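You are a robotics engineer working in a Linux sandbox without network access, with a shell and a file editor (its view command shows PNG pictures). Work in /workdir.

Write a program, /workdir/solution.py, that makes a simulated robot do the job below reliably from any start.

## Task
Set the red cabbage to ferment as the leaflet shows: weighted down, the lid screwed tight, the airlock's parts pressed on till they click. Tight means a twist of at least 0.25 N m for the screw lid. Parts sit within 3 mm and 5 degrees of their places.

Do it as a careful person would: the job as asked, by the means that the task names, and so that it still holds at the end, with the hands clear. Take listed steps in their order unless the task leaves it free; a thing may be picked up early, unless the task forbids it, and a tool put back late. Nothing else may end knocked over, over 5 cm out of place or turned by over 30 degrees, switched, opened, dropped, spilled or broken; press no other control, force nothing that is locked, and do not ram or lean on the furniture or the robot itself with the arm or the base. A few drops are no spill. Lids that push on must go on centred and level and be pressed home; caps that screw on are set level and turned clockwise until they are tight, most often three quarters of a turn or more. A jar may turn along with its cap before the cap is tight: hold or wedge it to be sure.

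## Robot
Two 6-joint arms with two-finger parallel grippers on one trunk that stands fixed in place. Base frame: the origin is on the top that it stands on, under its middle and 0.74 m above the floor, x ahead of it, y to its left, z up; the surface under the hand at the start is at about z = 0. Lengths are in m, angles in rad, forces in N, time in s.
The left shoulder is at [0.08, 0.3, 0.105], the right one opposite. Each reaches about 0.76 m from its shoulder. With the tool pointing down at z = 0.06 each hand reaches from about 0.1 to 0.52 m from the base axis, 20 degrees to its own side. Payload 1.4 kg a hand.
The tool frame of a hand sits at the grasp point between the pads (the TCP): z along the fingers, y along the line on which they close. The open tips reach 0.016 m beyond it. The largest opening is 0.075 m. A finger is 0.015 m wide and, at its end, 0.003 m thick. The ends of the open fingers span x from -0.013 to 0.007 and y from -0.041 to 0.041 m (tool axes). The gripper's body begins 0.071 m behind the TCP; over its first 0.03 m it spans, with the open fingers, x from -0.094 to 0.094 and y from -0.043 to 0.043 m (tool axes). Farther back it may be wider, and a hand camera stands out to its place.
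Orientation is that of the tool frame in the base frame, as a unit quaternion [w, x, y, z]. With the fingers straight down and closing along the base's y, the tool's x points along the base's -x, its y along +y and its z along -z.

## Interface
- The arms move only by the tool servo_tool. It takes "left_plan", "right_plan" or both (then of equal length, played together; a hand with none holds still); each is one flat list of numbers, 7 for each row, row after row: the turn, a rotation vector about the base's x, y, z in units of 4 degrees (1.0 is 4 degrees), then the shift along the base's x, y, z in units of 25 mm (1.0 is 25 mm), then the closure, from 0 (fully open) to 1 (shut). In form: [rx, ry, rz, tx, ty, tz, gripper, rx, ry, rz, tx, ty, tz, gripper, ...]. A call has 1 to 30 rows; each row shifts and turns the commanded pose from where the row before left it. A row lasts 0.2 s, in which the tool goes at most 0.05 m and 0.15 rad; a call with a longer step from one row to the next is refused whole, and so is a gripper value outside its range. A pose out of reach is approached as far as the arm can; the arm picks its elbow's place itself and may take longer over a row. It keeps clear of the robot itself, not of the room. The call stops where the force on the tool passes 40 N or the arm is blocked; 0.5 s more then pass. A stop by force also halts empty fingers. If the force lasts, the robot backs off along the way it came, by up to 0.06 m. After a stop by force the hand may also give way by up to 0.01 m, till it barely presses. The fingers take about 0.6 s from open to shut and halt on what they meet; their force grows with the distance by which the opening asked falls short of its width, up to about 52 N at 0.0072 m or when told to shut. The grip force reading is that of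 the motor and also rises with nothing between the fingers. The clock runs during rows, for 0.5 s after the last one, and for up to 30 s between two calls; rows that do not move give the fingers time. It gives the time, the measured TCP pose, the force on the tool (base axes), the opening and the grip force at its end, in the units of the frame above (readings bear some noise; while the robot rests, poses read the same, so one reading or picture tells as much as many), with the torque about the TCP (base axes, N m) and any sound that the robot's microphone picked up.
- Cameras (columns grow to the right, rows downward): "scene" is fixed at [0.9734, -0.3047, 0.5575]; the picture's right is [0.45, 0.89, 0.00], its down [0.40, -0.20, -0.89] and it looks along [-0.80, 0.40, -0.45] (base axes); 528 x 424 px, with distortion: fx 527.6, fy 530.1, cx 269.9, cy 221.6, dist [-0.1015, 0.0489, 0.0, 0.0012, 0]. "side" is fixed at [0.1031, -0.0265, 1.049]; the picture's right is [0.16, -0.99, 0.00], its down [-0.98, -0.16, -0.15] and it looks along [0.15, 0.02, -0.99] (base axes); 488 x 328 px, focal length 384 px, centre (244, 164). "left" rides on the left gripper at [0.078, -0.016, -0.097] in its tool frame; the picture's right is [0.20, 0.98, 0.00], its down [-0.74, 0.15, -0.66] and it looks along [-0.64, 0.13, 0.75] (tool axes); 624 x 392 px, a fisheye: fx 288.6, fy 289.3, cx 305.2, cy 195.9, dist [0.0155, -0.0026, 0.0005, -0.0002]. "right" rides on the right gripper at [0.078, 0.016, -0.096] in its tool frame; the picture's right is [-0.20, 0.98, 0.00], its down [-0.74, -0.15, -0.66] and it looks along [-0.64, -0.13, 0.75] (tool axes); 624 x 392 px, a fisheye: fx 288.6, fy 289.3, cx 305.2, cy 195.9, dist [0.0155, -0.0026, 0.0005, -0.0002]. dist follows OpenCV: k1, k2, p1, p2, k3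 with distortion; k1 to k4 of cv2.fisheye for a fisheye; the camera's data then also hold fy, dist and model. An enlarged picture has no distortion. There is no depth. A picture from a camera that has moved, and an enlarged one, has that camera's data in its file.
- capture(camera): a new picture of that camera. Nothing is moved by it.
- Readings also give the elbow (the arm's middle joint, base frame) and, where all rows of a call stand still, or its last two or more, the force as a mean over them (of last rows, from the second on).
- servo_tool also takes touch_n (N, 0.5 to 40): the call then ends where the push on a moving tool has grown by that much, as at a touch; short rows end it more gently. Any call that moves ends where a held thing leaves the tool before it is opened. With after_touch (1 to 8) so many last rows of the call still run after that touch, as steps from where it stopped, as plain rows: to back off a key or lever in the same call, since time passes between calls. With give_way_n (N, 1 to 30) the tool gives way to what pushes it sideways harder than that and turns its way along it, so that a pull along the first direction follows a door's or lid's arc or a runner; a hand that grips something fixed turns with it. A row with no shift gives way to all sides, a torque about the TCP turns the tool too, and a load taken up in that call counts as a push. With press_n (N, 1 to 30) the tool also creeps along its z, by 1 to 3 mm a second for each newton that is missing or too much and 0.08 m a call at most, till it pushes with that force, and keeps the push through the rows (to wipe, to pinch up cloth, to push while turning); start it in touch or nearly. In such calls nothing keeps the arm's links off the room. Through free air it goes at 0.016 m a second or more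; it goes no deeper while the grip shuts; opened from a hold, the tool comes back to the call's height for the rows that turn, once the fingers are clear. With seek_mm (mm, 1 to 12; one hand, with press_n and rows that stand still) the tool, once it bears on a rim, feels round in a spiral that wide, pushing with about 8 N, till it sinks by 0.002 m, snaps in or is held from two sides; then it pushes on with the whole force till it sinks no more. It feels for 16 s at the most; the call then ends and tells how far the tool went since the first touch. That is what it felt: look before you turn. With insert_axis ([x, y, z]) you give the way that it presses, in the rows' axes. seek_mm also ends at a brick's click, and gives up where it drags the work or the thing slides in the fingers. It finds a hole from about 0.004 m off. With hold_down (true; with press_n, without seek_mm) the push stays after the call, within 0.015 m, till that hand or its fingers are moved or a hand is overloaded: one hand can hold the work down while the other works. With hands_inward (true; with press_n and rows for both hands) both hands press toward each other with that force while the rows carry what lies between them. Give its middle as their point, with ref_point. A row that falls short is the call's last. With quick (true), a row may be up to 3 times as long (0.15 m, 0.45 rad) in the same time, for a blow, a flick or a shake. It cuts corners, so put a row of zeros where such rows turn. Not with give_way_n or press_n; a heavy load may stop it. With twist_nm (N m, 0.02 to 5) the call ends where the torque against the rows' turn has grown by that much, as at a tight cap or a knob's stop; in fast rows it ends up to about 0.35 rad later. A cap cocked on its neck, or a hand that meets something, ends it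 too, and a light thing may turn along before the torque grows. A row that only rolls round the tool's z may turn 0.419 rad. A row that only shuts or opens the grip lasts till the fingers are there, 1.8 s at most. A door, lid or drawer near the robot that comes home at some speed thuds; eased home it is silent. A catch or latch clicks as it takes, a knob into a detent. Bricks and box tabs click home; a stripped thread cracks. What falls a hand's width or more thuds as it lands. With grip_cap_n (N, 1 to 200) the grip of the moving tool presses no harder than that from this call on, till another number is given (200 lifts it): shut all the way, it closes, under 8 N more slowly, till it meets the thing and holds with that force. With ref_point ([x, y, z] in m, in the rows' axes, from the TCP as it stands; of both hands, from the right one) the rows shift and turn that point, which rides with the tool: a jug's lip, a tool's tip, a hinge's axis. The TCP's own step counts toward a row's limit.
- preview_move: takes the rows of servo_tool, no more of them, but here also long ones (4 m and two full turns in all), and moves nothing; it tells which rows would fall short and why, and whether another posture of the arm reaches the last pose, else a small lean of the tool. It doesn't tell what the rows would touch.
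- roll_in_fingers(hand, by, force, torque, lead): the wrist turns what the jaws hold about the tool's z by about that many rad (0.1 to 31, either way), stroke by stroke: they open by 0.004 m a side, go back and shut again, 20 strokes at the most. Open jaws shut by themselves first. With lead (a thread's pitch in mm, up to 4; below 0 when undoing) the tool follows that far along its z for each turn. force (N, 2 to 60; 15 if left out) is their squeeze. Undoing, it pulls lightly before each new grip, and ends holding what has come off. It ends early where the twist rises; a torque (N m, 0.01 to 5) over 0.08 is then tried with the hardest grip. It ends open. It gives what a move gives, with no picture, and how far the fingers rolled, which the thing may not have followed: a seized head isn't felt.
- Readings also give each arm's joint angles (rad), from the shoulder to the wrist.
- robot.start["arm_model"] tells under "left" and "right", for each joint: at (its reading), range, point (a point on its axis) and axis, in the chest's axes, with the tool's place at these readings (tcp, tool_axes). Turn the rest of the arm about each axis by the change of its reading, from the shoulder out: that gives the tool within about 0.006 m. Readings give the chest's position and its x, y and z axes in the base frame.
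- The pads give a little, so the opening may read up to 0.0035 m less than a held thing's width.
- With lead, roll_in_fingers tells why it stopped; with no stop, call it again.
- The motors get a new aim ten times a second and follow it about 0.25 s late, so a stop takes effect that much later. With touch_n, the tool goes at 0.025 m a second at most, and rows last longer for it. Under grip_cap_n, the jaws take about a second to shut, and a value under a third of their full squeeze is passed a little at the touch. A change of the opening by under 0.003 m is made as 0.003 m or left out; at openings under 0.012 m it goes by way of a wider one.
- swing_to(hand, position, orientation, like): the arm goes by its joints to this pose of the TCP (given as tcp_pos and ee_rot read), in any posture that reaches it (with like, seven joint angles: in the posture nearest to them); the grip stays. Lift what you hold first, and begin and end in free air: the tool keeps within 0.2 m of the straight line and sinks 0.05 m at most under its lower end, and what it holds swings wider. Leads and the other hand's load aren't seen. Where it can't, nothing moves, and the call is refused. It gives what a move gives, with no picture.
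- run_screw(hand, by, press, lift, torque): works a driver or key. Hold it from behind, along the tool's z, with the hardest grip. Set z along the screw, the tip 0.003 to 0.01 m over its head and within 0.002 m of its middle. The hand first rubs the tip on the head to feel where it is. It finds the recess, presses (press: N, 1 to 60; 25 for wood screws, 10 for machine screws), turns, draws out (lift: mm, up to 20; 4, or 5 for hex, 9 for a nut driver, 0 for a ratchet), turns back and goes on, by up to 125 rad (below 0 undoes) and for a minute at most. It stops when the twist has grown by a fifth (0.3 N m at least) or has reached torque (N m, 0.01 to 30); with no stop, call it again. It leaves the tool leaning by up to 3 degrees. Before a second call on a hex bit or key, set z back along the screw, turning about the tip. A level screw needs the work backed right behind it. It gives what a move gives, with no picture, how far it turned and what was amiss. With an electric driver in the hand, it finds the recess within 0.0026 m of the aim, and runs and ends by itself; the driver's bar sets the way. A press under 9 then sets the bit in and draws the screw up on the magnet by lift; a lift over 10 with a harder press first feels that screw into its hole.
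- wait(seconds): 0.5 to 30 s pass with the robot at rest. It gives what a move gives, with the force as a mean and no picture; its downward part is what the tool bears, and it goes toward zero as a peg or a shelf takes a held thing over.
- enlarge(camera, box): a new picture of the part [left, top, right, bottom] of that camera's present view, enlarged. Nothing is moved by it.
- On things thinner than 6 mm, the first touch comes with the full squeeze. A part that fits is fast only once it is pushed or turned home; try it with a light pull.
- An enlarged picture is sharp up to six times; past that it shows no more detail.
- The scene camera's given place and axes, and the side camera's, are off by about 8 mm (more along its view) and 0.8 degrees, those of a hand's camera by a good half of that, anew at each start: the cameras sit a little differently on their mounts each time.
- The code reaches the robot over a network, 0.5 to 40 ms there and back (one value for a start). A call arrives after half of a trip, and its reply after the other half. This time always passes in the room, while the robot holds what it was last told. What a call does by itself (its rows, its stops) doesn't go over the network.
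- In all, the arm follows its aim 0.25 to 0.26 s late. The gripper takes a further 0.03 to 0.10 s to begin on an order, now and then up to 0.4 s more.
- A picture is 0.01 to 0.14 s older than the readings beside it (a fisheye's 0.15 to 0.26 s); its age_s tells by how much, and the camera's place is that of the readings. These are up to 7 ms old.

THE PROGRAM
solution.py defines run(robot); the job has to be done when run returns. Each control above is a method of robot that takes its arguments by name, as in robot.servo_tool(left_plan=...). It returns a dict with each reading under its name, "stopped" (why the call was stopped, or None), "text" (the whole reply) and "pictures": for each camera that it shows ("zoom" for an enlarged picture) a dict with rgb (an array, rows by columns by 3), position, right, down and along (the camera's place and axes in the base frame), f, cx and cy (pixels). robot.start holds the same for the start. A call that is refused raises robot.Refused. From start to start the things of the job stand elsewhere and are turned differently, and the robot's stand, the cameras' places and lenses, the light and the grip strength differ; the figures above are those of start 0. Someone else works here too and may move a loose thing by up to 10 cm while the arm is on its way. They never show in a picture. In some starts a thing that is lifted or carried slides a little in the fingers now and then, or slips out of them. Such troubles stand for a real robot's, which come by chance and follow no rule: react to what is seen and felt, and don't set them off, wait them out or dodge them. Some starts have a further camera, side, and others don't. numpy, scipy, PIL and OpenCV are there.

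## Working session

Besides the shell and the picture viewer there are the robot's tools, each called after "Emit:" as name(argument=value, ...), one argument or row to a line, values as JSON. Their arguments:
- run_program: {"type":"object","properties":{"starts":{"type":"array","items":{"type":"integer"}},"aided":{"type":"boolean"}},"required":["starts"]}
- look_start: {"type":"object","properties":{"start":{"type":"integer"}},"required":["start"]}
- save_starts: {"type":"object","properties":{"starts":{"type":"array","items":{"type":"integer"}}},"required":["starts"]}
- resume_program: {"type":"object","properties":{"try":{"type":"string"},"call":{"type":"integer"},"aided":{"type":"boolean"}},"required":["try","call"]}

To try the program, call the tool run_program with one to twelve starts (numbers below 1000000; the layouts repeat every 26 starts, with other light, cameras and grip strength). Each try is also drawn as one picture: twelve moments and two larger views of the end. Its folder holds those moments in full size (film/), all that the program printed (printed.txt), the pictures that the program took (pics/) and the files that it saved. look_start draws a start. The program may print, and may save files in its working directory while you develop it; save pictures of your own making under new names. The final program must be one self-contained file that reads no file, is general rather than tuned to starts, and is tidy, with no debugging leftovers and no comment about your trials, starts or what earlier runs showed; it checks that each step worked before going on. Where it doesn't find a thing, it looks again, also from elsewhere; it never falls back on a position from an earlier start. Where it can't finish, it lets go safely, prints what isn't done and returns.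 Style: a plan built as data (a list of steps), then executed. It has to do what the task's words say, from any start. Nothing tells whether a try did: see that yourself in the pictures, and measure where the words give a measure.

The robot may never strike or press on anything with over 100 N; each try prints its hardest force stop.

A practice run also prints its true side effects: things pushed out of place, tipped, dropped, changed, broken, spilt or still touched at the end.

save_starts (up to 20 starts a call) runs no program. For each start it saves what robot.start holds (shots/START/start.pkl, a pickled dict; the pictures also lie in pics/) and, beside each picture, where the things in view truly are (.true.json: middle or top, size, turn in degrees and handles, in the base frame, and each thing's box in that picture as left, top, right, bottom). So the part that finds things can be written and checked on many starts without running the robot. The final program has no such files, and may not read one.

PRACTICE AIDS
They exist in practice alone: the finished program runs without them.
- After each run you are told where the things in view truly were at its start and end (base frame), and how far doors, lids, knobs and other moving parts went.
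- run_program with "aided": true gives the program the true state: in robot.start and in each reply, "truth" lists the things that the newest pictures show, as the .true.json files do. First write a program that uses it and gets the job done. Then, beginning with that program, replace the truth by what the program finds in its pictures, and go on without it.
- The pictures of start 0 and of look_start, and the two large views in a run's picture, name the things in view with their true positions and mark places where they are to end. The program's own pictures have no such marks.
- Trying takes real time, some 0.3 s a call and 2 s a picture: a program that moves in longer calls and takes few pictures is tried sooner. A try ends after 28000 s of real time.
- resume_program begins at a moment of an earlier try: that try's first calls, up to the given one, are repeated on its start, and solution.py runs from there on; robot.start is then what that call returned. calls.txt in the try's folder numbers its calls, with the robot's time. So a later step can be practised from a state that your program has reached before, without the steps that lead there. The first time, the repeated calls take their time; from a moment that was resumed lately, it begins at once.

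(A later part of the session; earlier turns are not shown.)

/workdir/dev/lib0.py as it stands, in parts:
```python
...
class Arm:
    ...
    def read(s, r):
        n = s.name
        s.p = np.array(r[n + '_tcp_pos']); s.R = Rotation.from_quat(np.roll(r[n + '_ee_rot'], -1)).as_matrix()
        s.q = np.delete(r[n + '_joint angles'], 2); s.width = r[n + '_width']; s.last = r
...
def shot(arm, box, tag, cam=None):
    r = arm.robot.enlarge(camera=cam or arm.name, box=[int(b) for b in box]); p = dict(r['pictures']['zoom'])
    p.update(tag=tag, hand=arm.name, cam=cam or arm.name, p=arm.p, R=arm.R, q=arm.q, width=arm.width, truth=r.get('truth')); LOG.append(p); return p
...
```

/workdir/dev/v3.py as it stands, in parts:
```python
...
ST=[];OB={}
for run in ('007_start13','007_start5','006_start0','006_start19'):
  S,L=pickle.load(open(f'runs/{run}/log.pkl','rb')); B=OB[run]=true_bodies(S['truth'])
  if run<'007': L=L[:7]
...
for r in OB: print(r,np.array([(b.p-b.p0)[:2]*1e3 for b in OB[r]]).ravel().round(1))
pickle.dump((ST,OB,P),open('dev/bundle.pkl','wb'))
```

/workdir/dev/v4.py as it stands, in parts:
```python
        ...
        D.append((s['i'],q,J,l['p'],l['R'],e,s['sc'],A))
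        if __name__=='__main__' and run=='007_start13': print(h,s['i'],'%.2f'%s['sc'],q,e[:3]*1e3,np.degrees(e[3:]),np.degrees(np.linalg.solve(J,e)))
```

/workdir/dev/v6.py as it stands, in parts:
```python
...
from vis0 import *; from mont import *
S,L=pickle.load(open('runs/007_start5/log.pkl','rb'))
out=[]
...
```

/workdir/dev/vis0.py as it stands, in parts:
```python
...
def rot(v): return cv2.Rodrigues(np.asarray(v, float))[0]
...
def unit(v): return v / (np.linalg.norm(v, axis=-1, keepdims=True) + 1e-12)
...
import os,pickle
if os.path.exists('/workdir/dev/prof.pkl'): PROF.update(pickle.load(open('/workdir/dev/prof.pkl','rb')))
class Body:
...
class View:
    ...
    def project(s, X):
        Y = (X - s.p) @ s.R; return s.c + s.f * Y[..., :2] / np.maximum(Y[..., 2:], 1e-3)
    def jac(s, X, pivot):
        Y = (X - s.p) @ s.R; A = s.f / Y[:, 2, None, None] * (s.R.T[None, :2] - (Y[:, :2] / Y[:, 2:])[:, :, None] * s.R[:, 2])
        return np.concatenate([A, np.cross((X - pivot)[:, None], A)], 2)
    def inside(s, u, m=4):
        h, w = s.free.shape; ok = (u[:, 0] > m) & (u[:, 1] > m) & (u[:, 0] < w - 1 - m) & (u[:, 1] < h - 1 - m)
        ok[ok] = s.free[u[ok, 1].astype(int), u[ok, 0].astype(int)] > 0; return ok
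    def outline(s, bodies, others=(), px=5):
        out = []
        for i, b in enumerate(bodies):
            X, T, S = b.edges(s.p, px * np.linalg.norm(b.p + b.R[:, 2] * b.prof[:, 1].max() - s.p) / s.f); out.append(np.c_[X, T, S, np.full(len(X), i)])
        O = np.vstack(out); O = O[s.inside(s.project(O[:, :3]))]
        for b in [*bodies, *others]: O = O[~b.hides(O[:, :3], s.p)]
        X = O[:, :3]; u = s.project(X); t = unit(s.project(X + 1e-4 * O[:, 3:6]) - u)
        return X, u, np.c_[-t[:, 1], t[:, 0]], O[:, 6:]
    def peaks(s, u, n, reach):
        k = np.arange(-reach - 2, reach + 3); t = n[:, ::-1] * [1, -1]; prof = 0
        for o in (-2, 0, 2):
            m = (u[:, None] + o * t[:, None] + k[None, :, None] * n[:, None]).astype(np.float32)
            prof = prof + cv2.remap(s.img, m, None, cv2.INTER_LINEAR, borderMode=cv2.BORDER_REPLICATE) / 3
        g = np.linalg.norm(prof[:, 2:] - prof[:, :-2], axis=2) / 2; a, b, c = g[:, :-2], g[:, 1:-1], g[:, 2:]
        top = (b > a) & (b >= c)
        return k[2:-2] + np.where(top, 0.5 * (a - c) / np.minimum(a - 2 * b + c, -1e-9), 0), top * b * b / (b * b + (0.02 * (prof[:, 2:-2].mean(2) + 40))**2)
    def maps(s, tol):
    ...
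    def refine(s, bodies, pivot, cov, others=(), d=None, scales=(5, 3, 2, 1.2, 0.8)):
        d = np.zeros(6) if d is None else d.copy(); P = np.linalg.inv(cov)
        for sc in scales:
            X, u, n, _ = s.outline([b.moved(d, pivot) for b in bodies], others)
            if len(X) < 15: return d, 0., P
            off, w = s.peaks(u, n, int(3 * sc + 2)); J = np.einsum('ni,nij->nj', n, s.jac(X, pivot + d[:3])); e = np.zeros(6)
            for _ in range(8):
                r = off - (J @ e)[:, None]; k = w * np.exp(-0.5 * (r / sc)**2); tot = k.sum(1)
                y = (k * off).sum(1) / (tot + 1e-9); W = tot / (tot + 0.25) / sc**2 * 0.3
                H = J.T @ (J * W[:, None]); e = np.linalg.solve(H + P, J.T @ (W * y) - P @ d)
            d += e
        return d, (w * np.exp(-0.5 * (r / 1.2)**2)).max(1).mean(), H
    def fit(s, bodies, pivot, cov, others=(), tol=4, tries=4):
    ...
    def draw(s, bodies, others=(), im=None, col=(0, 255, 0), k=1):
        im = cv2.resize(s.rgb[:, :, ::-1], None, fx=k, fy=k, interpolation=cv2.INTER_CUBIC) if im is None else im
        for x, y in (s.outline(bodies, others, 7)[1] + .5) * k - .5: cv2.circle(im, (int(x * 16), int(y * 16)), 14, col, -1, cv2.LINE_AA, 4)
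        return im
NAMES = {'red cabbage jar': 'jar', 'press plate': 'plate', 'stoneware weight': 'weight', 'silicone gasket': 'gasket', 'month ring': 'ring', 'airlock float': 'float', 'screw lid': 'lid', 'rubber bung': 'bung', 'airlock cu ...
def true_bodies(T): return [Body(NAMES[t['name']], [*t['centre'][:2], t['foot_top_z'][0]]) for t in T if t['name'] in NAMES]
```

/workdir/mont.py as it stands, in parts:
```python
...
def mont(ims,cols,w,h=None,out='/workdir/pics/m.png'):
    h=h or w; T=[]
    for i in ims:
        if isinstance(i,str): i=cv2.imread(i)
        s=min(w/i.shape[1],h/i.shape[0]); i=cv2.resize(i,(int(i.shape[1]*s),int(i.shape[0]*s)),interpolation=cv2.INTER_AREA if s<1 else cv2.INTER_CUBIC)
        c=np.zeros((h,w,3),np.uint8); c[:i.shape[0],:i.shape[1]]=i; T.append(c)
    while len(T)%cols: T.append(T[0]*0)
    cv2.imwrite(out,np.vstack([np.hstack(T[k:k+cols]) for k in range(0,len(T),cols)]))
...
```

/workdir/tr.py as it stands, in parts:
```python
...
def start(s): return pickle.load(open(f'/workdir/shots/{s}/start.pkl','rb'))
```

View /workdir/pics/m.png

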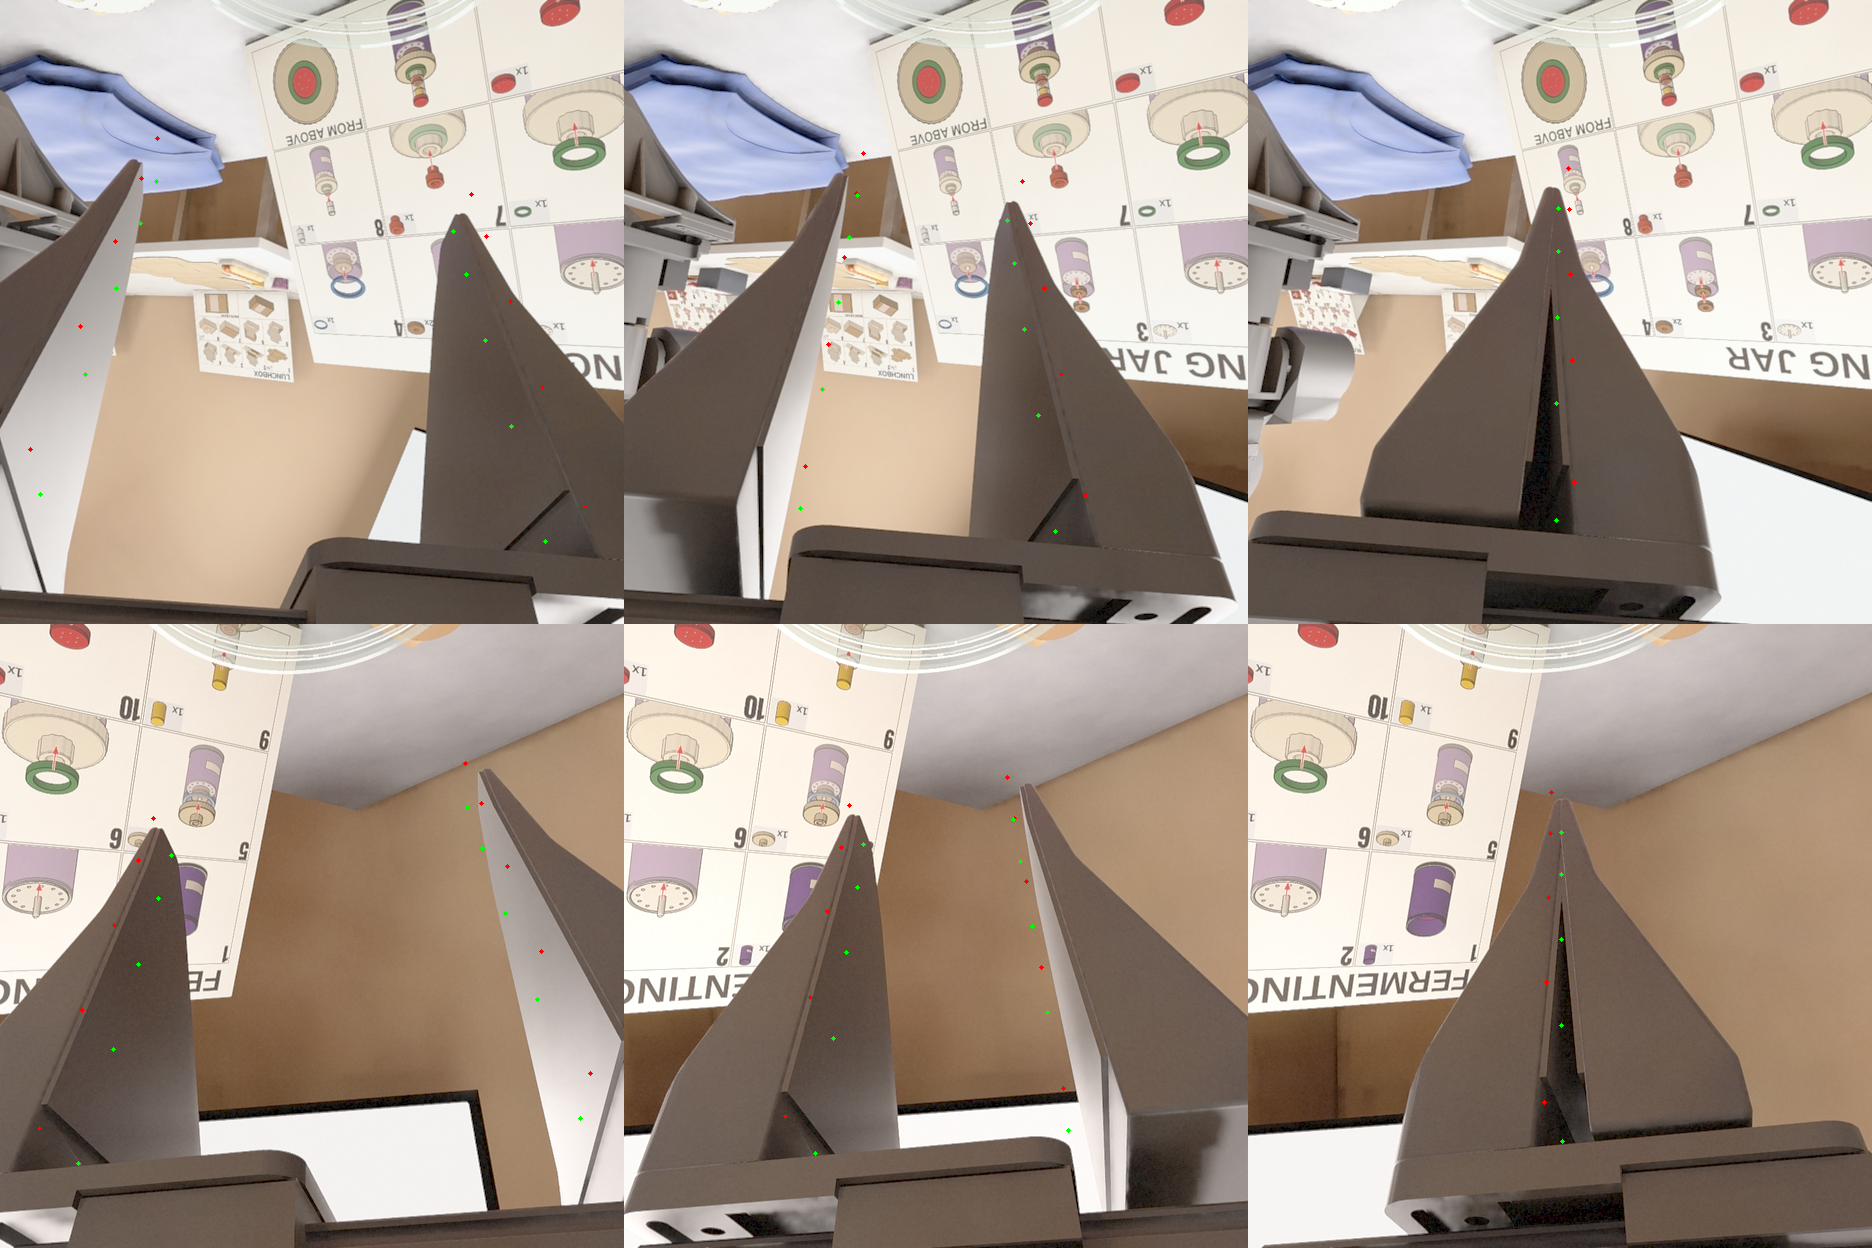

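```bash
cd /workdir; export OMP_NUM_THREADS=1 OPENBLAS_NUM_THREADS=1; cat > dev/v7.py <<'E'
import sys,pickle; sys.path[:0]=['/workdir','/workdir/dev']
from vis0 import *; from mont import *; import tr
np.set_printoptions(precision=2,suppress=True,linewidth=200)
G=np.array([(7.5,21,-60),(7,20,-52),(6,5.5,-17),(5,2.6,7),(4.5,0,8),(-5,0,8),(-42,2,-35)])/1000.;G0=G.copy()
class Fing:
    prof=np.zeros((1,2))
    def __init__(s,p,R,w): s.p,s.R,s.w=p,R,w
    def moved(s,d,pivot): Q=rot(d[3:]); return Fing(pivot+d[:3]+Q@(s.p-pivot),Q@s.R,s.w)
    def hides(s,X,eye): return np.zeros(len(X),bool)
    def edges(s,eye,step):
        out=[]; e=(eye-s.p)@s.R
        for sg in (-1,1):
            V=(G+[0,s.w/2,0])*[1,sg,1]
            for i in range(len(G)-1):
                if i>=4 and (s.w<0.01 or sg*e[1]>s.w/2-0.008): continue
                n=int(np.linalg.norm(V[i+1]-V[i])/step*(2 if 2<=i<=4 else 1))+1; f=(np.arange(n)+.5)/n
                out.append(np.c_[s.p+(V[i]+f[:,None]*(V[i+1]-V[i]))@s.R.T,np.tile(s.R@unit(V[i+1]-V[i]),(n,1)),i+f,np.full(n,sg)])
        O=np.vstack(out);return O[:,:3],O[:,3:6],O[:,6:]
def toolview(l,p,R):
    l=dict(l); l.pop('cam',0); v=View(l); v.p=R.T@(v.p-p); v.R=R.T@v.R; return v
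SETS={}
for s in range(40):
    S=tr.start(s)
    for h in ('left','right'):
        l=dict(S['pictures'][h]); K=np.array([[l['f'],0,l['cx']-.5],[0,l['fy'],l['cy']-.5],[0,0,1]]); K2=np.array([[300,0,299.5],[0,300,99.5],[0,0,1.]])
        l['rgb']=cv2.fisheye.undistortImage(l['rgb'],K,l['dist'],Knew=K2,new_size=(600,300)); l.update(f=300,cx=300,cy=100)
        SETS[s,h]=[(toolview(l,np.array(S[h+'_tcp_pos']),Rotation.from_quat(np.roll(S[h+'_ee_rot'],-1)).as_matrix()),0.075)]
for run,s in (('007_start13',13),('007_start5',5),('006_start0',0),('006_start19',19)):
    S,L=pickle.load(open(f'runs/{run}/log.pkl','rb'))
    for i,l in enumerate(L):
        if l['cam']!='scene' and (l['tag']=='fingers' or i%3==1): SETS[s,l['hand']].append((toolview(l,l['p'],l['R']),l['width']))
cov=np.diag([.004]*3+[.008]*3)**2; Z=np.zeros(3); D={}
for k,V in SETS.items():
    v,w=V[0]; D[k]=v.fit([Fing(Z,np.eye(3),w)],Z,cov,tol=3)[0]
keys=list(SETS); N=G.size+6*len(keys)
for sc in (4,3,2,2,1.5,1,1,.8,.8):
    H=np.zeros((N,N));g=np.zeros(N);Sc={}
    for j,k in enumerate(keys):
        a=G.size+6*j
        for v,w0 in SETS[k]:
            b=Fing(Z,np.eye(3),w0).moved(D[k],Z); X,u,n,Sx=v.outline([b])
            if len(X)<5: continue
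            sk=max(0.8,sc*v.f/600); off,w=v.peaks(u,n,int(3*sk+2)); kk=w*np.exp(-.5*(off/sk)**2);tot=kk.sum(1);y=(kk*off).sum(1)/(tot+1e-9);W=tot/(tot+.25)
            Sc.setdefault(k,kk.max(1).mean())
            Jp=np.einsum('ni,nij->nj',n,v.jac(X,D[k][:3])); J=np.zeros((len(X),G.size+6));J[:,-6:]=Jp; Jl=Jp[:,:3]@b.R; Jl[:,1]*=Sx[:,1]; i0=Sx[:,0].astype(int);fr=Sx[:,0]-i0
            for o,ww in ((0,1-fr),(1,fr)):
                for c in range(3): J[np.arange(len(X)),3*(i0+o)+c]+=Jl[:,c]*ww
            c=np.r_[:G.size,a:a+6];H[np.ix_(c,c)]+=J.T@(J*W[:,None]);g[c]+=J.T@(W*y)
        Pm=np.linalg.inv(cov);H[a:a+6,a:a+6]+=Pm;g[a:a+6]-=Pm@D[k]
    i=np.arange(G.size);H[i,i]+=1/0.006**2;g[i]-=(G-G0).ravel()/0.006**2
    e=np.linalg.solve(H,g);G+=e[:G.size].reshape(-1,3)
    for j,k in enumerate(keys): D[k]=D[k]+e[G.size+6*j:][:6]
print((G*1000).round(2).tolist()); A=np.array(list(D.values()))*([1e3]*3+[57.3]*3);print(A[::2].mean(0),A[1::2].mean(0),A.std(0),np.abs(A).max(0),np.sort(list(Sc.values()))[[0,1,2,40]])
for k in ((13,'left'),(13,'right'),(5,'left'),(5,'right')): print(k,D[k]*([1e3]*3+[57.3]*3))
out=[]
for k in ((13,'left'),(5,'right')):
    for v,w in [x for x in SETS[k] if x[0].f==565][:2]: out.append(v.draw([Fing(Z,np.eye(3),w).moved(D[k],Z)]))
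mont(out,4,500)
E
python3 dev/v7.py
```

```text
[[6.8, 22.81, -59.45], [8.56, 20.94, -51.04], [8.24, 6.27, -15.22], [7.76, 1.74, 12.11], [6.45, -0.53, 13.04], [-4.99, -0.92, 11.25], [-43.76, 0.85, -33.52]]
[-0.43  0.25  0.02 -0.03 -0.04 -0.02] [0.51 0.78 0.18 0.14 0.04 0.06] [4.01 2.71 4.73 0.25 0.3  0.25] [10.12  6.71 13.31  0.77  0.9   0.57] [0.36 0.51 0.71 0.92]
(13, 'left') [ 3.53 -6.15 -2.43 -0.35 -0.08 -0.37]
(13, 'right') [ 2.77 -1.69 -5.74  0.35  0.16 -0.01]
(5, 'left') [-2.88 -3.48 -0.96  0.02 -0.12 -0.19]
(5, 'right') [ 0.1   2.54 -0.74  0.29  0.09  0.08]
```

View /workdir/pics/m.png

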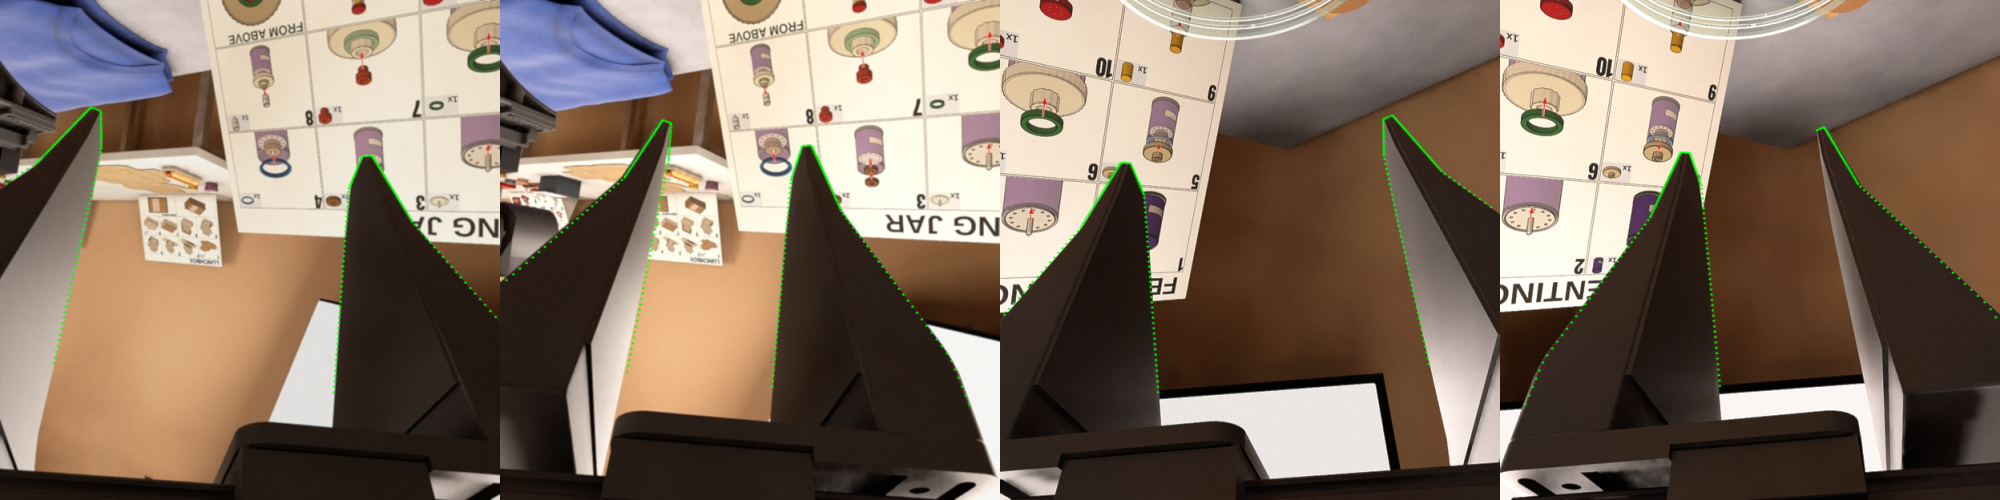

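```bash
cd /workdir; export OMP_NUM_THREADS=1 OPENBLAS_NUM_THREADS=1; cat > dev/v8.py <<'E'
import sys,pickle; sys.path[:0]=['/workdir','/workdir/dev']
from vis0 import *; from mont import *
ST,OB,P=pickle.load(open('dev/bundle.pkl','rb'))
def evid(items,rs,zs):
    E=0;ph=np.linspace(0,2*np.pi,180,endpoint=False);C=0
    for v,b in items:
        gx=cv2.Sobel(v.img,cv2.CV_32F,1,0)/8;gy=cv2.Sobel(v.img,cv2.CV_32F,0,1)/8
        Rr,Zz,Ph=np.meshgrid(rs/1e3,zs/1e3,ph); 
        f=lambda Ph:v.project(b.p+np.stack([Rr*np.cos(Ph),Rr*np.sin(Ph),Zz],-1)@b.R.T).reshape(-1,180,2)
        u=f(Ph);t=unit(f(Ph+.01)-u);m=u.astype(np.float32)
        a=cv2.remap(gx,m,None,1);c=cv2.remap(gy,m,None,1)
        g=np.linalg.norm(a*t[...,1:]-c*t[...,:1],axis=2)-2*np.linalg.norm(a*t[...,:1]+c*t[...,1:],axis=2);g=np.maximum(g,0)
        ok=v.inside(u.reshape(-1,2)).reshape(g.shape)
        E=E+(ok*g/(g+5)).sum(1).reshape(len(zs),len(rs));C=C+ok.sum(1).reshape(len(zs),len(rs))
    E=E/C;E=(E-E.min())/(E.max()-E.min());k=5
    im=cv2.applyColorMap(cv2.resize((E[::-1]*255).astype(np.uint8),None,fx=k,fy=k),cv2.COLORMAP_INFERNO)
    for i,r in enumerate(rs):
        if abs(r/2-round(r/2))<1e-6: cv2.putText(im,'%d'%round(r),(i*k-6,12),0,.35,(255,255,255));im[14::8,i*k+2]=255
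    for i,z in enumerate(zs[::-1]):
        if abs(z/2-round(z/2))<1e-6: cv2.putText(im,'%d'%round(z),(0,i*k+6),0,.35,(255,255,255));im[i*k+2,24::8]=255
    return im
if __name__=='__main__':
  out=[]
  for n,tag,rs,zs in (('jar','jar',np.arange(41,55,.2),np.arange(142,166,.2)),('cup','airlock cup',np.arange(12,19,.1),np.arange(66,78,.1)),('cup','airlock cup',np.arange(3,20,.25),np.arange(17,47,.25))):
    it=[(View(s['pics'][1]),[b for b in OB[s['run']] if b.name==n][0].moved(s['d'],s['piv'])) for s in ST if s['pics'][-1]['tag']==tag]
    out.append(evid(it,rs,zs))
    if n=='jar': out.append(it[4][0].rgb[:600,:,::-1])
  cv2.imwrite('pics/m.png',np.hstack([o[:600] for o in out]))
E
python3 dev/v8.py
```

```text
(no output)
```

View /workdir/pics/m.png

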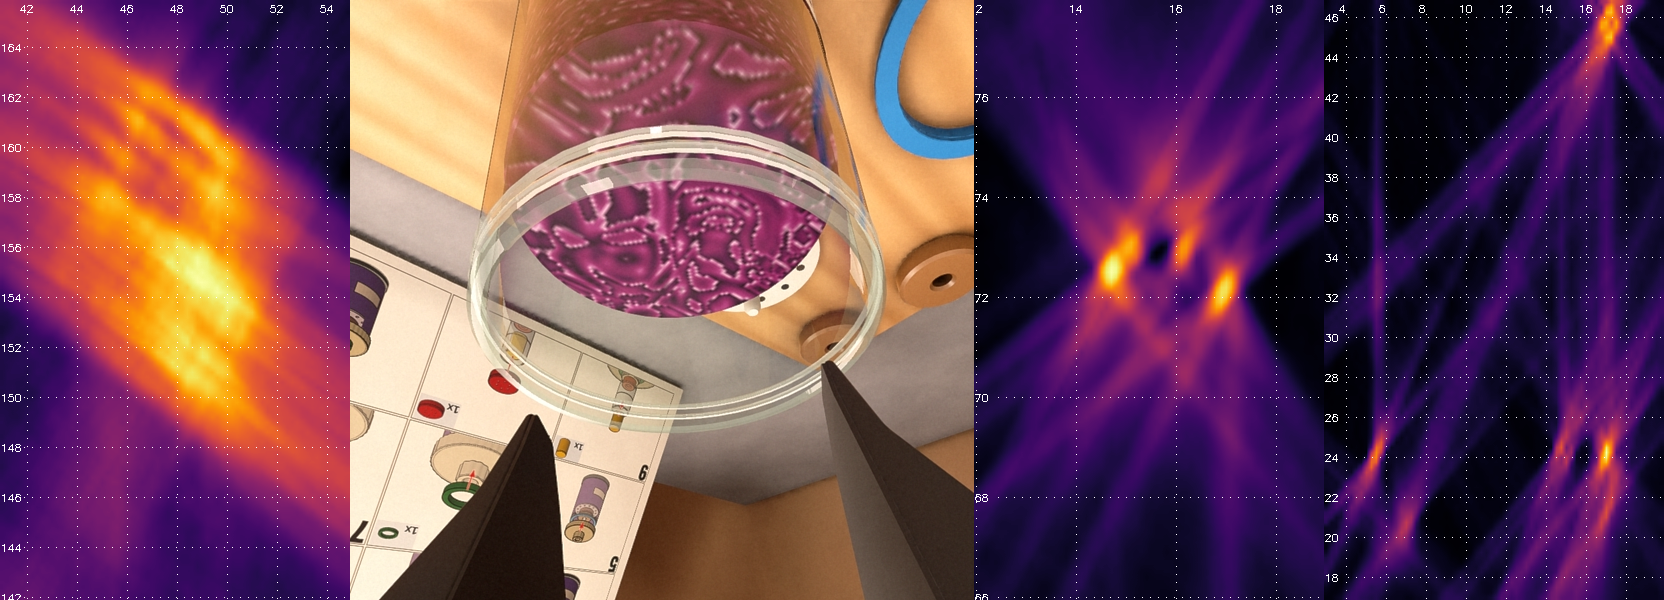

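```bash
cd /workdir; mkdir -p src; cat > src/a_head.py <<'E'
"""Assembles the fermenting jar in the leaflet's order.

Every part is a solid of revolution, so it is found by fitting its outline to the edges in a hand
camera's picture. The same fits feed one Kalman filter that also learns how far the arms and their
cameras lie from where they are read. One hand works while the other one watches from the side.
"""
from dataclasses import dataclass

import cv2
import numpy as np
from scipy.spatial import ConvexHull
from scipy.spatial.transform import Rotation

MM = 0.001
DEG = np.pi / 180
UP = np.array([0.0, 0.0, 1.0])
BOARD_TOP = 12 * MM
BLOCK_TOP = 40 * MM
FULL_OPENING = 75 * MM


# ---------------------------------------------------------------- the parts and the plan

@dataclass(frozen=True)
class Kind:
    """A part's shape as (radius, height) polylines, and how it is held. Lengths are in mm."""
    solid: tuple
    clear: tuple = ()        # polylines that hide nothing: glass and printed lines
    hue: tuple = ()          # range of its hue in degrees, if it has a strong colour
    rest: float = 0          # height of its foot over the board while it waits
    grip_width: float = 0
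    grip_height: float = 0   # of the fingers' lowest corner over its foot
    grip_side: float = 0     # of the grasp from its axis
    grip_force: float = 20


KINDS = {
    "jar": Kind(
        solid=((0, 0), (52, 0), (52, 12), (46.1, 12), (46.1, 113.2), (0, 113.2)),
        clear=(((49, 12), (49, 160), (46, 160)),), hue=(285, 350)),
    "plate": Kind(
        solid=((0, 0), (43, 0), (44.5, 1.4), (44.5, 4.6), (4.9, 4.6), (4.9, 39.7), (3, 42.7),
               (0, 42.7)),
        grip_width=10, grip_height=22, grip_force=30),
    "weight": Kind(
        solid=((5.9, 2), (7.9, 0), (24.4, 0), (26, 1.6), (26, 12.6), (24, 14.6), (7.9, 14.6),
               (5.9, 12.6), (5.9, 2)),
        grip_width=52, grip_height=3, grip_force=30),
    "gasket": Kind(
        solid=((40.4, 0), (43.3, 0), (45.5, 3), (45.5, 7.3), (49.5, 7.3), (49.5, 9.6), (40.4, 9.6),
               (40.4, 0)),
        hue=(185, 230), grip_width=9, grip_height=2.5, grip_side=45, grip_force=15),
    "lid": Kind(
        solid=((0, 0), (54.8, 0), (54.8, 18.6), (54.1, 19.7), (17.6, 19.7), (17.6, 43.3),
               (16.9, 43.8), (10.5, 43.8), (8.9, 42.2), (8.9, 20)),
        grip_width=35, grip_height=24, grip_force=45),
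    "ring": Kind(
        solid=((19.9, 1.1), (21, 0), (27.9, 0), (27.9, 9.5), (19.9, 9.5), (19.9, 1.1)),
        hue=(75, 165), grip_width=56, grip_height=2, grip_force=15),
    "bung": Kind(
        solid=((0, 0), (7.3, 0), (8.7, 1.5), (8.7, 14), (13, 14), (13, 24.9), (12, 26), (6.5, 26),
               (4.5, 23.9), (4.5, 14)),
        hue=(2, 22), rest=14, grip_width=26, grip_height=16, grip_force=30),
    "cup": Kind(
        solid=((0, 0), (3, 0), (4.4, 2), (4.4, 21), (5.5, 24.2), (5.5, 63.3), (4, 65.1), (0, 65.1)),
        clear=(((17, 21.2), (17, 24.2), (17, 45), (17, 46.1), (17, 72.2), (16.1, 73), (14.7, 72.6),
                (14.7, 24.2)),),
        rest=7, grip_width=34, grip_height=40, grip_force=25),
    "float": Kind(
        solid=((0, 0), (10.5, 0), (10.5, 29.7), (0, 31)),
        hue=(38, 65), grip_width=21, grip_height=19, grip_force=12),
    "cap": Kind(
        solid=((0, 0), (20.5, 0), (20.5, 10.8), (19.5, 11.8), (0, 11.8)),
        hue=(-15, 12), grip_width=41, grip_height=2, grip_force=20),
}


@dataclass(frozen=True)
class Step:
    """One picture of the leaflet. Heights are those of the part's foot over the base's, in mm."""
    part: str
    base: str
    action: str
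    mouth: float   # where the part first meets the base
    seat: float    # where it is home
    fall: float = 0   # how far it slides on by itself where the fingers cannot follow


PLAN = [
    Step("plate", "jar", "lay", mouth=160, seat=113.2),
    Step("weight 1", "plate", "lay", mouth=42.7, seat=4.6, fall=6),
    Step("weight 2", "plate", "lay", mouth=42.7, seat=19.4),
    Step("gasket", "jar", "lay", mouth=160, seat=152.7, fall=2),
    Step("lid", "jar", "screw", mouth=162.3, seat=146),
    Step("ring", "lid", "lay", mouth=43.8, seat=19.7),
    Step("bung", "lid", "press", mouth=43.8, seat=29.8),
    Step("cup", "bung", "press", mouth=26, seat=5),
    Step("float", "cup", "lay", mouth=73, seat=37, fall=19),
    Step("cap", "cup", "press", mouth=73, seat=64),
]


class Setback(Exception):
    """Something did not work; the step may be tried again."""


# ---------------------------------------------------------------- geometry

def rot(vector):
    return cv2.Rodrigues(np.asarray(vector, float))[0]


def rotvec(matrix):
    return Rotation.from_matrix(matrix).as_rotvec()


def unit(v):
    return v / (np.linalg.norm(v, axis=-1, keepdims=True) + 1e-12)


def angle_between(a, b):
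    return float(np.arccos(np.clip(a @ b, -1, 1)))


def turn_onto(a, b):
    """The smallest rotation that takes the direction a to the direction b."""
    return rot(unit(np.cross(a, b)) * angle_between(a, b))


def attitude(heading, tilt):
    """Tool axes with the fingers raised from straight down by tilt, toward heading."""
    return rot([0, 0, heading]) @ rot([0, -tilt, 0]) @ np.diag([-1.0, 1.0, -1.0])


def spread(across, up, tilt=0.0, spin=0.0):
    """Covariance of a twist (shift, turn) from standard deviations."""
    return np.diag([across, across, up, tilt, tilt, spin]) ** 2


def transfer(lever, axes=np.eye(3)):
    """Takes a twist given in these axes to the base's axes and to a pivot that lies lever away."""
    matrix = np.kron(np.eye(2), axes)
    matrix[:3, 3:] = np.cross(axes.T, lever).T
    return matrix


class Pose:
    def __init__(self, p=(0, 0, 0), R=np.eye(3)):
        self.p, self.R = np.array(p, float), R

    def __matmul__(self, other):
        return Pose(self.p + self.R @ other.p, self.R @ other.R)

    def __add__(self, shift):
        return Pose(self.p + shift, self.R)

    @property
    def axis(self):
        return self.R[:, 2]

    def inverse(self):
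        return Pose(-self.p @ self.R, self.R.T)

    def outer(self, points):
        return self.p + np.asarray(points) @ self.R.T

    def inner(self, points):
        return (points - self.p) @ self.R

    def moved(self, twist, pivot=None):
        pivot = self.p if pivot is None else pivot
        turn = rot(twist[3:])
        return Pose(pivot + twist[:3] + turn @ (self.p - pivot), turn @ self.R)

    def twist_to(self, other):
        return np.r_[other.p - self.p, rotvec(other.R @ self.R.T)]


def camera_pose(picture):
    axes = np.c_[picture["right"], picture["down"], picture["along"]]
    return Pose(picture["position"], Rotation.from_matrix(axes).as_matrix())


E
cat > src/b_vision.py <<'E'
# ---------------------------------------------------------------- shapes and pictures

class Revolved:
    """A solid of revolution about its z axis."""

    def __init__(self, kind):
        self.solid = np.array(kind.solid) * MM
        self.lines = [self.solid] + [np.array(line) * MM for line in kind.clear]
        self.radius, self.height = np.vstack(self.lines).max(axis=0)

    def edges(self, eye, spacing):
        """Points and tangents on its rims and on its outline as seen from eye."""
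        rows = []
        bearing, away = np.arctan2(eye[1], eye[0]), np.hypot(eye[0], eye[1]) + 1e-9
        for line in self.lines:
            for r, z in np.unique(line[line[:, 0] > 0], axis=0):
                a = np.linspace(0, 2 * np.pi, int(np.clip(6.3 * r / spacing, 10, 400)), False)
                cos, sin = np.cos(a), np.sin(a)
                rows.append(np.c_[r * cos, r * sin, z + 0 * a, -sin, cos, 0 * a])
            for (r0, z0), (r1, z1) in zip(line, line[1:]):
                count = int(abs(z1 - z0) * away / np.linalg.norm(eye) / spacing)
                graze = (r0 + (r1 - r0) * (eye[2] - z0) / (z1 - z0)) / away if count else 1
                if abs(graze) < 1:
                    for a in bearing + np.arccos(graze) * np.array([-1, 1]):
                        out = np.array([np.cos(a), np.sin(a), 0])
                        rows.append(segment(r0 * out + z0 * UP, r1 * out + z1 * UP, count))
        return np.hsplit(np.vstack(rows), 2)

    def hides(self, points, eye):
        x, y, z = points.T
        dx, dy, dz = unit(eye - points).T
        hidden = np.zeros(len(points), bool)
        for (r0, z0), (r1, z1) in zip(self.solid, self.solid[1:]):
            if z0 == z1:
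                t = (z0 - z) / (dz + 1e-12)
                r = np.hypot(x + t * dx, y + t * dy)
                hidden |= (t > 0.6 * MM) & ((r - r0) * (r - r1) < 0)
                continue
            slope = (r1 - r0) / (z1 - z0)
            r, dr = r0 + slope * (z - z0), slope * dz
            a, b = dx * dx + dy * dy - dr * dr + 1e-12, x * dx + y * dy - r * dr
            square = b * b - a * (x * x + y * y - r * r)
            for t in (np.outer([-1, 1], np.sqrt(np.abs(square))) - b) / a:
                height = z + t * dz
                hidden |= (square > 0) & (t > 0.6 * MM) & ((height - z0) * (height - z1) < 0)
        return hidden


class Fingers:
    """The two fingers at some opening, in the tool's frame."""
    OUTLINE = MM * np.array([(6.8, 22.8, -59.5), (8.6, 20.9, -51), (8.2, 6.3, -15.2),
                             (7.8, 1.7, 12.1), (6.5, -0.5, 13), (-5, -0.9, 11.3),
                             (-43.8, 0.9, -33.5)])
    SECTIONS = [[(x, y, z) for x in (back, 9.5) for y in (-1, thick)]
                for back, thick, z in ((-5, 3, 14), (-30, 7.5, -15), (-70, 27, -60))]
    HULLS = [ConvexHull(MM * np.array(a + b)).equations for a, b in zip(SECTIONS, SECTIONS[1:])]
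    height = 0.0

    def __init__(self, opening):
        self.half = np.array([0, opening / 2, 0])

    def edges(self, eye, spacing):
        rows = []
        for side in (-1, 1):
            corners = (self.OUTLINE + self.half) * [1, side, 1]
            for a, b in zip(corners, corners[1:]):
                rows.append(segment(a, b, int(1.5 * np.linalg.norm(b - a) / spacing) + 2))
        return np.hsplit(np.vstack(rows), 2)

    def hides(self, points, eye):
        hidden = np.zeros(len(points), bool)
        for mirror in ([1, 1, 1], [1, -1, 1]):
            for planes in self.HULLS:
                outside = (points * mirror - self.half) @ planes[:, :3].T + planes[:, 3]
                rate = ((eye - points) * mirror) @ planes[:, :3].T + 1e-12
                enter = np.where(rate < 0, -outside / rate, 0).max(axis=1, initial=0)
                leave = np.where(rate > 0, -outside / rate, 1).min(axis=1, initial=1)
                hidden |= enter < leave
        return hidden


def segment(a, b, count):
    share = (np.arange(count)[:, None] + 0.5) / count
    return np.c_[a + share * (b - a), np.tile(unit(b - a), (count, 1))]


@dataclass
class Match:
    """How a shape has to move to lie on a picture's edges."""
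    twist: np.ndarray
    information: np.ndarray
    support: float = 0.0   # share of the outline that has an edge under it


class View:
    """An enlarged picture from a hand's camera. Poses are given in the camera's frame."""
    DIRECTIONS = 12
    FEWEST_POINTS = 25

    def __init__(self, picture):
        self.f = picture["f"]
        self.centre = np.array([picture["cx"], picture["cy"]]) - 0.5
        self.image = cv2.GaussianBlur(np.asarray(picture["rgb"], np.float32), (0, 0), 0.8)
        self.size = np.array(self.image.shape[1::-1])
        self.maps = {}

    def project(self, points):
        return self.centre + self.f * points[..., :2] / np.maximum(points[..., 2:], MM)

    def shows(self, points):
        pixels = self.project(points)
        return ((pixels > 4) & (pixels < self.size - 5)).all(axis=-1)

    def motion(self, points, pivot):
        """Pixels that each point moves per unit of twist about pivot."""
        shift = np.zeros((len(points), 2, 3))
        shift[:, 0, 0] = shift[:, 1, 1] = 1
        shift[:, :, 2] = -points[:, :2] / points[:, 2:]
        shift *= self.f / points[:, 2, None, None]
        return np.concatenate([shift, np.cross((points - pivot)[:, None], shift)], axis=2)

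    def outline(self, shape, pose, screens=(), spacing=5):
        """Visible edge points of a shape, with their normals in the picture."""
        distance = np.linalg.norm(pose.outer(shape.height * UP))
        points, tangents = shape.edges(pose.inverse().p, spacing * distance / self.f)
        points, tangents = pose.outer(points), tangents @ pose.R.T
        keep = np.flatnonzero(self.shows(points))
        for screen, place in [(shape, pose), *screens][isinstance(shape, Fingers):]:
            keep = keep[~screen.hides(place.inner(points[keep]), place.inverse().p)]
        points = points[keep]
        along = unit(self.project(points + 1e-4 * tangents[keep]) - self.project(points))
        return points, along[:, ::-1] * [-1, 1]

    @staticmethod
    def strength(gradient, brightness):
        return gradient ** 2 / (gradient ** 2 + (0.02 * (brightness + 40)) ** 2)

    def edges_across(self, pixels, normals, reach):
        """Offsets and strengths of the edges met along each normal."""
        steps = np.arange(-reach - 2, reach + 3)
        lines = pixels[:, None] + steps[:, None] * normals[:, None]
        aside = normals[:, None, ::-1] * [1, -1]
        colour = np.mean([cv2.remap(self.image, np.float32(lines + k * aside), None,
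                                    cv2.INTER_LINEAR, borderMode=cv2.BORDER_REPLICATE)
                          for k in (-2, 0, 2)], axis=0)
        slope = np.linalg.norm(colour[:, 2:] - colour[:, :-2], axis=2) / 2
        before, here, after = slope[:, :-2], slope[:, 1:-1], slope[:, 2:]
        peak = (here > before) & (here >= after)
        fine = peak * 0.5 * (before - after) / np.minimum(before - 2 * here + after, -1e-6)
        return steps[2:-2] + fine, peak * self.strength(here, colour[:, 2:-2].mean(axis=2))

    def edge_maps(self, slack):
        """Edge strength for each direction, widened by slack pixels."""
        if not self.maps:
            gx, gy = (cv2.Sobel(self.image, -1, k, 1 - k) / 8 for k in (1, 0))
            cos, sin = (gx * gx - gy * gy).sum(axis=2), 2 * (gx * gy).sum(axis=2)
            slope, angle = np.sqrt(np.hypot(cos, sin)), np.arctan2(sin, cos) / 2
            y, x = np.indices(slope.shape, dtype=np.float32)
            edge = self.strength(slope, self.image.mean(axis=2))
            for k in (-1, 1):
                edge *= slope >= cv2.remap(slope, x + k * np.cos(angle), y + k * np.sin(angle), 1)
            self.maps[0] = [np.float32(edge * np.clip(6 * np.cos(2 * (angle - a)) - 4.5, 0, 1))
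                            for a in np.linspace(0, np.pi, self.DIRECTIONS, False, dtype="f")]
        if slack not in self.maps:
            box = np.ones((2 * slack + 1,) * 2, np.uint8)
            wide = np.array([cv2.blur(cv2.dilate(m, box), (2 * slack - 1,) * 2)
                             for m in self.maps[0]])
            self.maps[slack] = wide - 0.5 * np.roll(wide, self.DIRECTIONS // 2, axis=0)
        return self.maps[slack]

    def rough_support(self, pixels, normals, slack):
        """Edge strength near each of several placings of one outline."""
        angle = np.arctan2(normals[:, 1], normals[:, 0])
        direction = np.round(angle * self.DIRECTIONS / np.pi).astype(int) % self.DIRECTIONS
        x, y = (np.clip(pixels[..., k] + 0.5, 0, self.size[k] - 1).astype(int) for k in (0, 1))
        return self.edge_maps(slack)[direction, y, x].mean(axis=-1)

    def match(self, shape, pose, covariance, screens=()):
        """The likeliest twist about the shape's origin, given the twist's covariance."""
        points, normals = self.outline(shape, pose, screens)
        if len(points) < self.FEWEST_POINTS:
            return Match(np.zeros(6), np.zeros((6, 6)))
        some = slice(None, None, len(points) // 200 + 1)
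        seeds = self.seeds(points[some], normals[some], pose.p, np.linalg.cholesky(covariance))
        prior = np.linalg.inv(covariance)
        return max((self.refine(shape, pose, prior, screens, seed) for seed in seeds),
                   key=lambda m: m.support - 0.004 * m.twist @ prior @ m.twist)

    def seeds(self, points, normals, pivot, root, slack=4):
        """A few distinct twists that roughly fit, from a random search that narrows down."""
        pixels = np.float32(self.project(points))
        motion = self.motion(points, pivot) @ root
        across = np.einsum("ni,nij->nj", normals, motion)
        power, modes = np.linalg.eigh(across.T @ across / len(points))
        scale = np.sqrt(np.maximum(power, 1e-9))
        motion = np.float32(motion @ modes).reshape(-1, 6)

        def score(z):
            placings = pixels + (np.float32(z) @ motion.T).reshape(*z.shape[:-1], -1, 2)
            return self.rough_support(placings, normals, slack) - 0.003 * (z * z).sum(axis=-1)

        random = np.random.default_rng(0)
        z = random.normal(size=(int(np.clip(8 * power[-1], 300, 9000)), 6))
        z *= np.where(scale > 0.4 * scale[-1], 1.3, 0.8)
        scores = score(z)
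        for keep, stride in ((80, 1.2), (50, 0.8), (40, 0.5), (30, 0.3)):
            jitter = random.normal(size=(keep, 30, 6)) * np.minimum(stride * slack / scale, 0.7)
            jitter[:, 0] = 0
            brood = z[np.argsort(-scores)[:keep], None] + jitter
            scores = score(brood)
            z, scores = brood[np.arange(keep), scores.argmax(axis=1)], scores.max(axis=1)
        chosen = [np.zeros(6)]
        for candidate in z[np.argsort(-scores)]:
            if all(np.linalg.norm((candidate - c) * scale) > 0.6 * slack for c in chosen):
                chosen.append(candidate)
        return [root @ modes @ c for c in chosen[:5]]

    def refine(self, shape, pose, prior, screens, twist):
        for width in (3, 2, 1.2, 0.8):
            moved = pose.moved(twist)
            points, normals = self.outline(shape, moved, screens)
            if len(points) < self.FEWEST_POINTS:
                return Match(twist, np.zeros((6, 6)))
            offsets, strengths = self.edges_across(self.project(points), normals, int(3 * width + 2))
            rows = np.einsum("ni,nij->nj", normals, self.motion(points, moved.p))
            change = np.zeros(6)
            for _ in range(8):
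                miss = offsets - (rows @ change)[:, None]
                pull = strengths * np.exp(-0.5 * (miss / width) ** 2)
                total = pull.sum(axis=1)
                aim = (pull * offsets).sum(axis=1) / (total + 1e-9)
                weight = 0.3 * total / (total + 0.25) / width ** 2
                information = rows.T @ (rows * weight[:, None])
                change = np.linalg.solve(information + prior,
                                         rows.T @ (weight * aim) - prior @ twist)
            twist = twist + change
        support = (strengths * np.exp(-0.5 * (miss / 1.2) ** 2)).max(axis=1).mean()
        return Match(twist, information, support)

    def has_hue(self, points, hue):
        x, y = np.moveaxis(np.clip(self.project(points), 0, self.size - 1).astype(int), -1, 0)
        hsv = cv2.cvtColor(self.image[y, x].reshape(-1, 1, 3) / 255, cv2.COLOR_RGB2HSV)[:, 0]
        fits = ((hsv[:, 0] - hue[0]) % 360 < hue[1] - hue[0]) & (hsv[:, 1] > 0.2)
        return fits.reshape(x.shape)


E
cat > src/c_arm.py <<'E'
# ---------------------------------------------------------------- an arm as its motors tell it

class Arm:
    JOINTS = [0, 1, 3, 4, 5, 6]
    LIMIT_MARGIN = 0.05
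    ROWS_PER_CALL = 30

    def __init__(self, robot, name):
        self.robot, self.name = robot, name
        model, chest = robot.start["arm_model"][name], np.array(robot.start["chest position"])
        self.home = np.array(model["at"])[self.JOINTS]
        self.low, self.high = np.array(model["range"])[self.JOINTS].T
        self.points = np.array(model["point"])[self.JOINTS] + chest
        self.axes = unit(np.array(model["axis"])[self.JOINTS])
        tool_axes = Rotation.from_matrix(np.array(model["tool_axes"]).T).as_matrix()
        self.tool = Pose(chest + model["tcp"], tool_axes)
        self.foot = self.points[0] * [1, 1, 0]
        self.side = np.sign(self.foot[1])
        self.closure = 0.0
        self.note(robot.start)
        self.lens = robot.start["pictures"][name]
        self.mount = self.reading.inverse() @ camera_pose(self.lens)

    def note(self, reply):
        turn = Rotation.from_quat(np.roll(reply[self.name + "_ee_rot"], -1))
        self.reading = Pose(reply[self.name + "_tcp_pos"], turn.as_matrix())
        self.joints = np.array(reply[self.name + "_joint angles"])[self.JOINTS]
        self.opening = reply[self.name + "_width"]
        self.force = np.array(reply[self.name + "_wrist_force"])
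        self.torque = np.array(reply[self.name + "_torque"])

    def heading(self, point):
        return np.arctan2(point[1] - self.foot[1], point[0] - self.foot[0])

    def links(self, joints):
        """The frame at each joint, then the tool's."""
        frames, carried = [], Pose()
        for point, axis, change in zip(self.points, self.axes, joints - self.home):
            frames.append(Pose(carried.outer(point), carried.R))
            turn = rot(axis * change)
            carried = carried @ Pose(point - turn @ point, turn)
        return frames + [carried @ self.tool]

    def jacobian(self, links):
        axes = np.array([link.R @ axis for link, axis in zip(links, self.axes)])
        levers = links[-1].p - np.array([link.p for link in links[:-1]])
        return np.c_[np.cross(axes, levers), axes].T

    def solve(self, pose):
        """Joint angles for a pose, and how far they stay from their limits (below 0: no reach)."""
        joints = self.home.copy()
        joints[0] = self.heading(pose.p) * self.axes[0, 2]
        for _ in range(25):
            links = self.links(joints)
            miss, J = links[-1].twist_to(pose), self.jacobian(links)
            if np.abs(miss).max() < 1e-5:
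                room = np.minimum(joints - self.low, self.high - joints)
                return joints, room.min() - self.LIMIT_MARGIN
            change = np.linalg.solve(J.T @ J + 1e-6 * np.eye(6), J.T @ miss)
            joints = joints + change * min(1, 0.5 / np.abs(change).max())
        return joints, -1.0

    def within_limits(self, joints):
        return np.clip(joints, self.low + self.LIMIT_MARGIN, self.high - self.LIMIT_MARGIN)

    def error_modes(self, joints):
        """The tool's twist for one standard deviation of each way in which an arm is off."""
        links = self.links(joints)
        J, tool = self.jacobian(links), links[-1]
        masses = [(1, 1.4, (links[1].p + links[2].p) / 2), (2, 1.0, (links[2].p + links[3].p) / 2),
                  (3, 0.45, links[4].p), (5, 1.0, tool.outer([-0.044, 0, -0.11]))]
        load = [sum(9.8 * mass * np.cross(UP, place - links[j].p) @ J[3:, j]
                    for last, mass, place in masses if last >= j) for j in range(6)]
        modes = [J * [0.015, 0.015, 0.015, 0.04, 0.04, 0.04],
                 J * load * [0, 0.002, 0.002, 0.008, 0.015, 0.01]]
        for link, shift in zip(links, (3, 1, 1, 1, 1, 1, 6)):
            modes.append(transfer(tool.p - link.p, link.R) * ([shift * MM] * 3 + [0.003] * 3))
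        return np.hstack(modes)

    def spheres(self, tool, opening):
        """The hand as spheres (x, y, z, radius); the camera comes last."""
        finger = [(5, 1, 10, 3), (-3, 1, 9, 3), (4, 2, -2, 4), (-12, 2, -2, 4), (4, 3, -15, 5),
                  (-22, 3, -15, 5), (2, 7, -32, 8), (-17, 7, -32, 8), (-35, 7, -32, 8),
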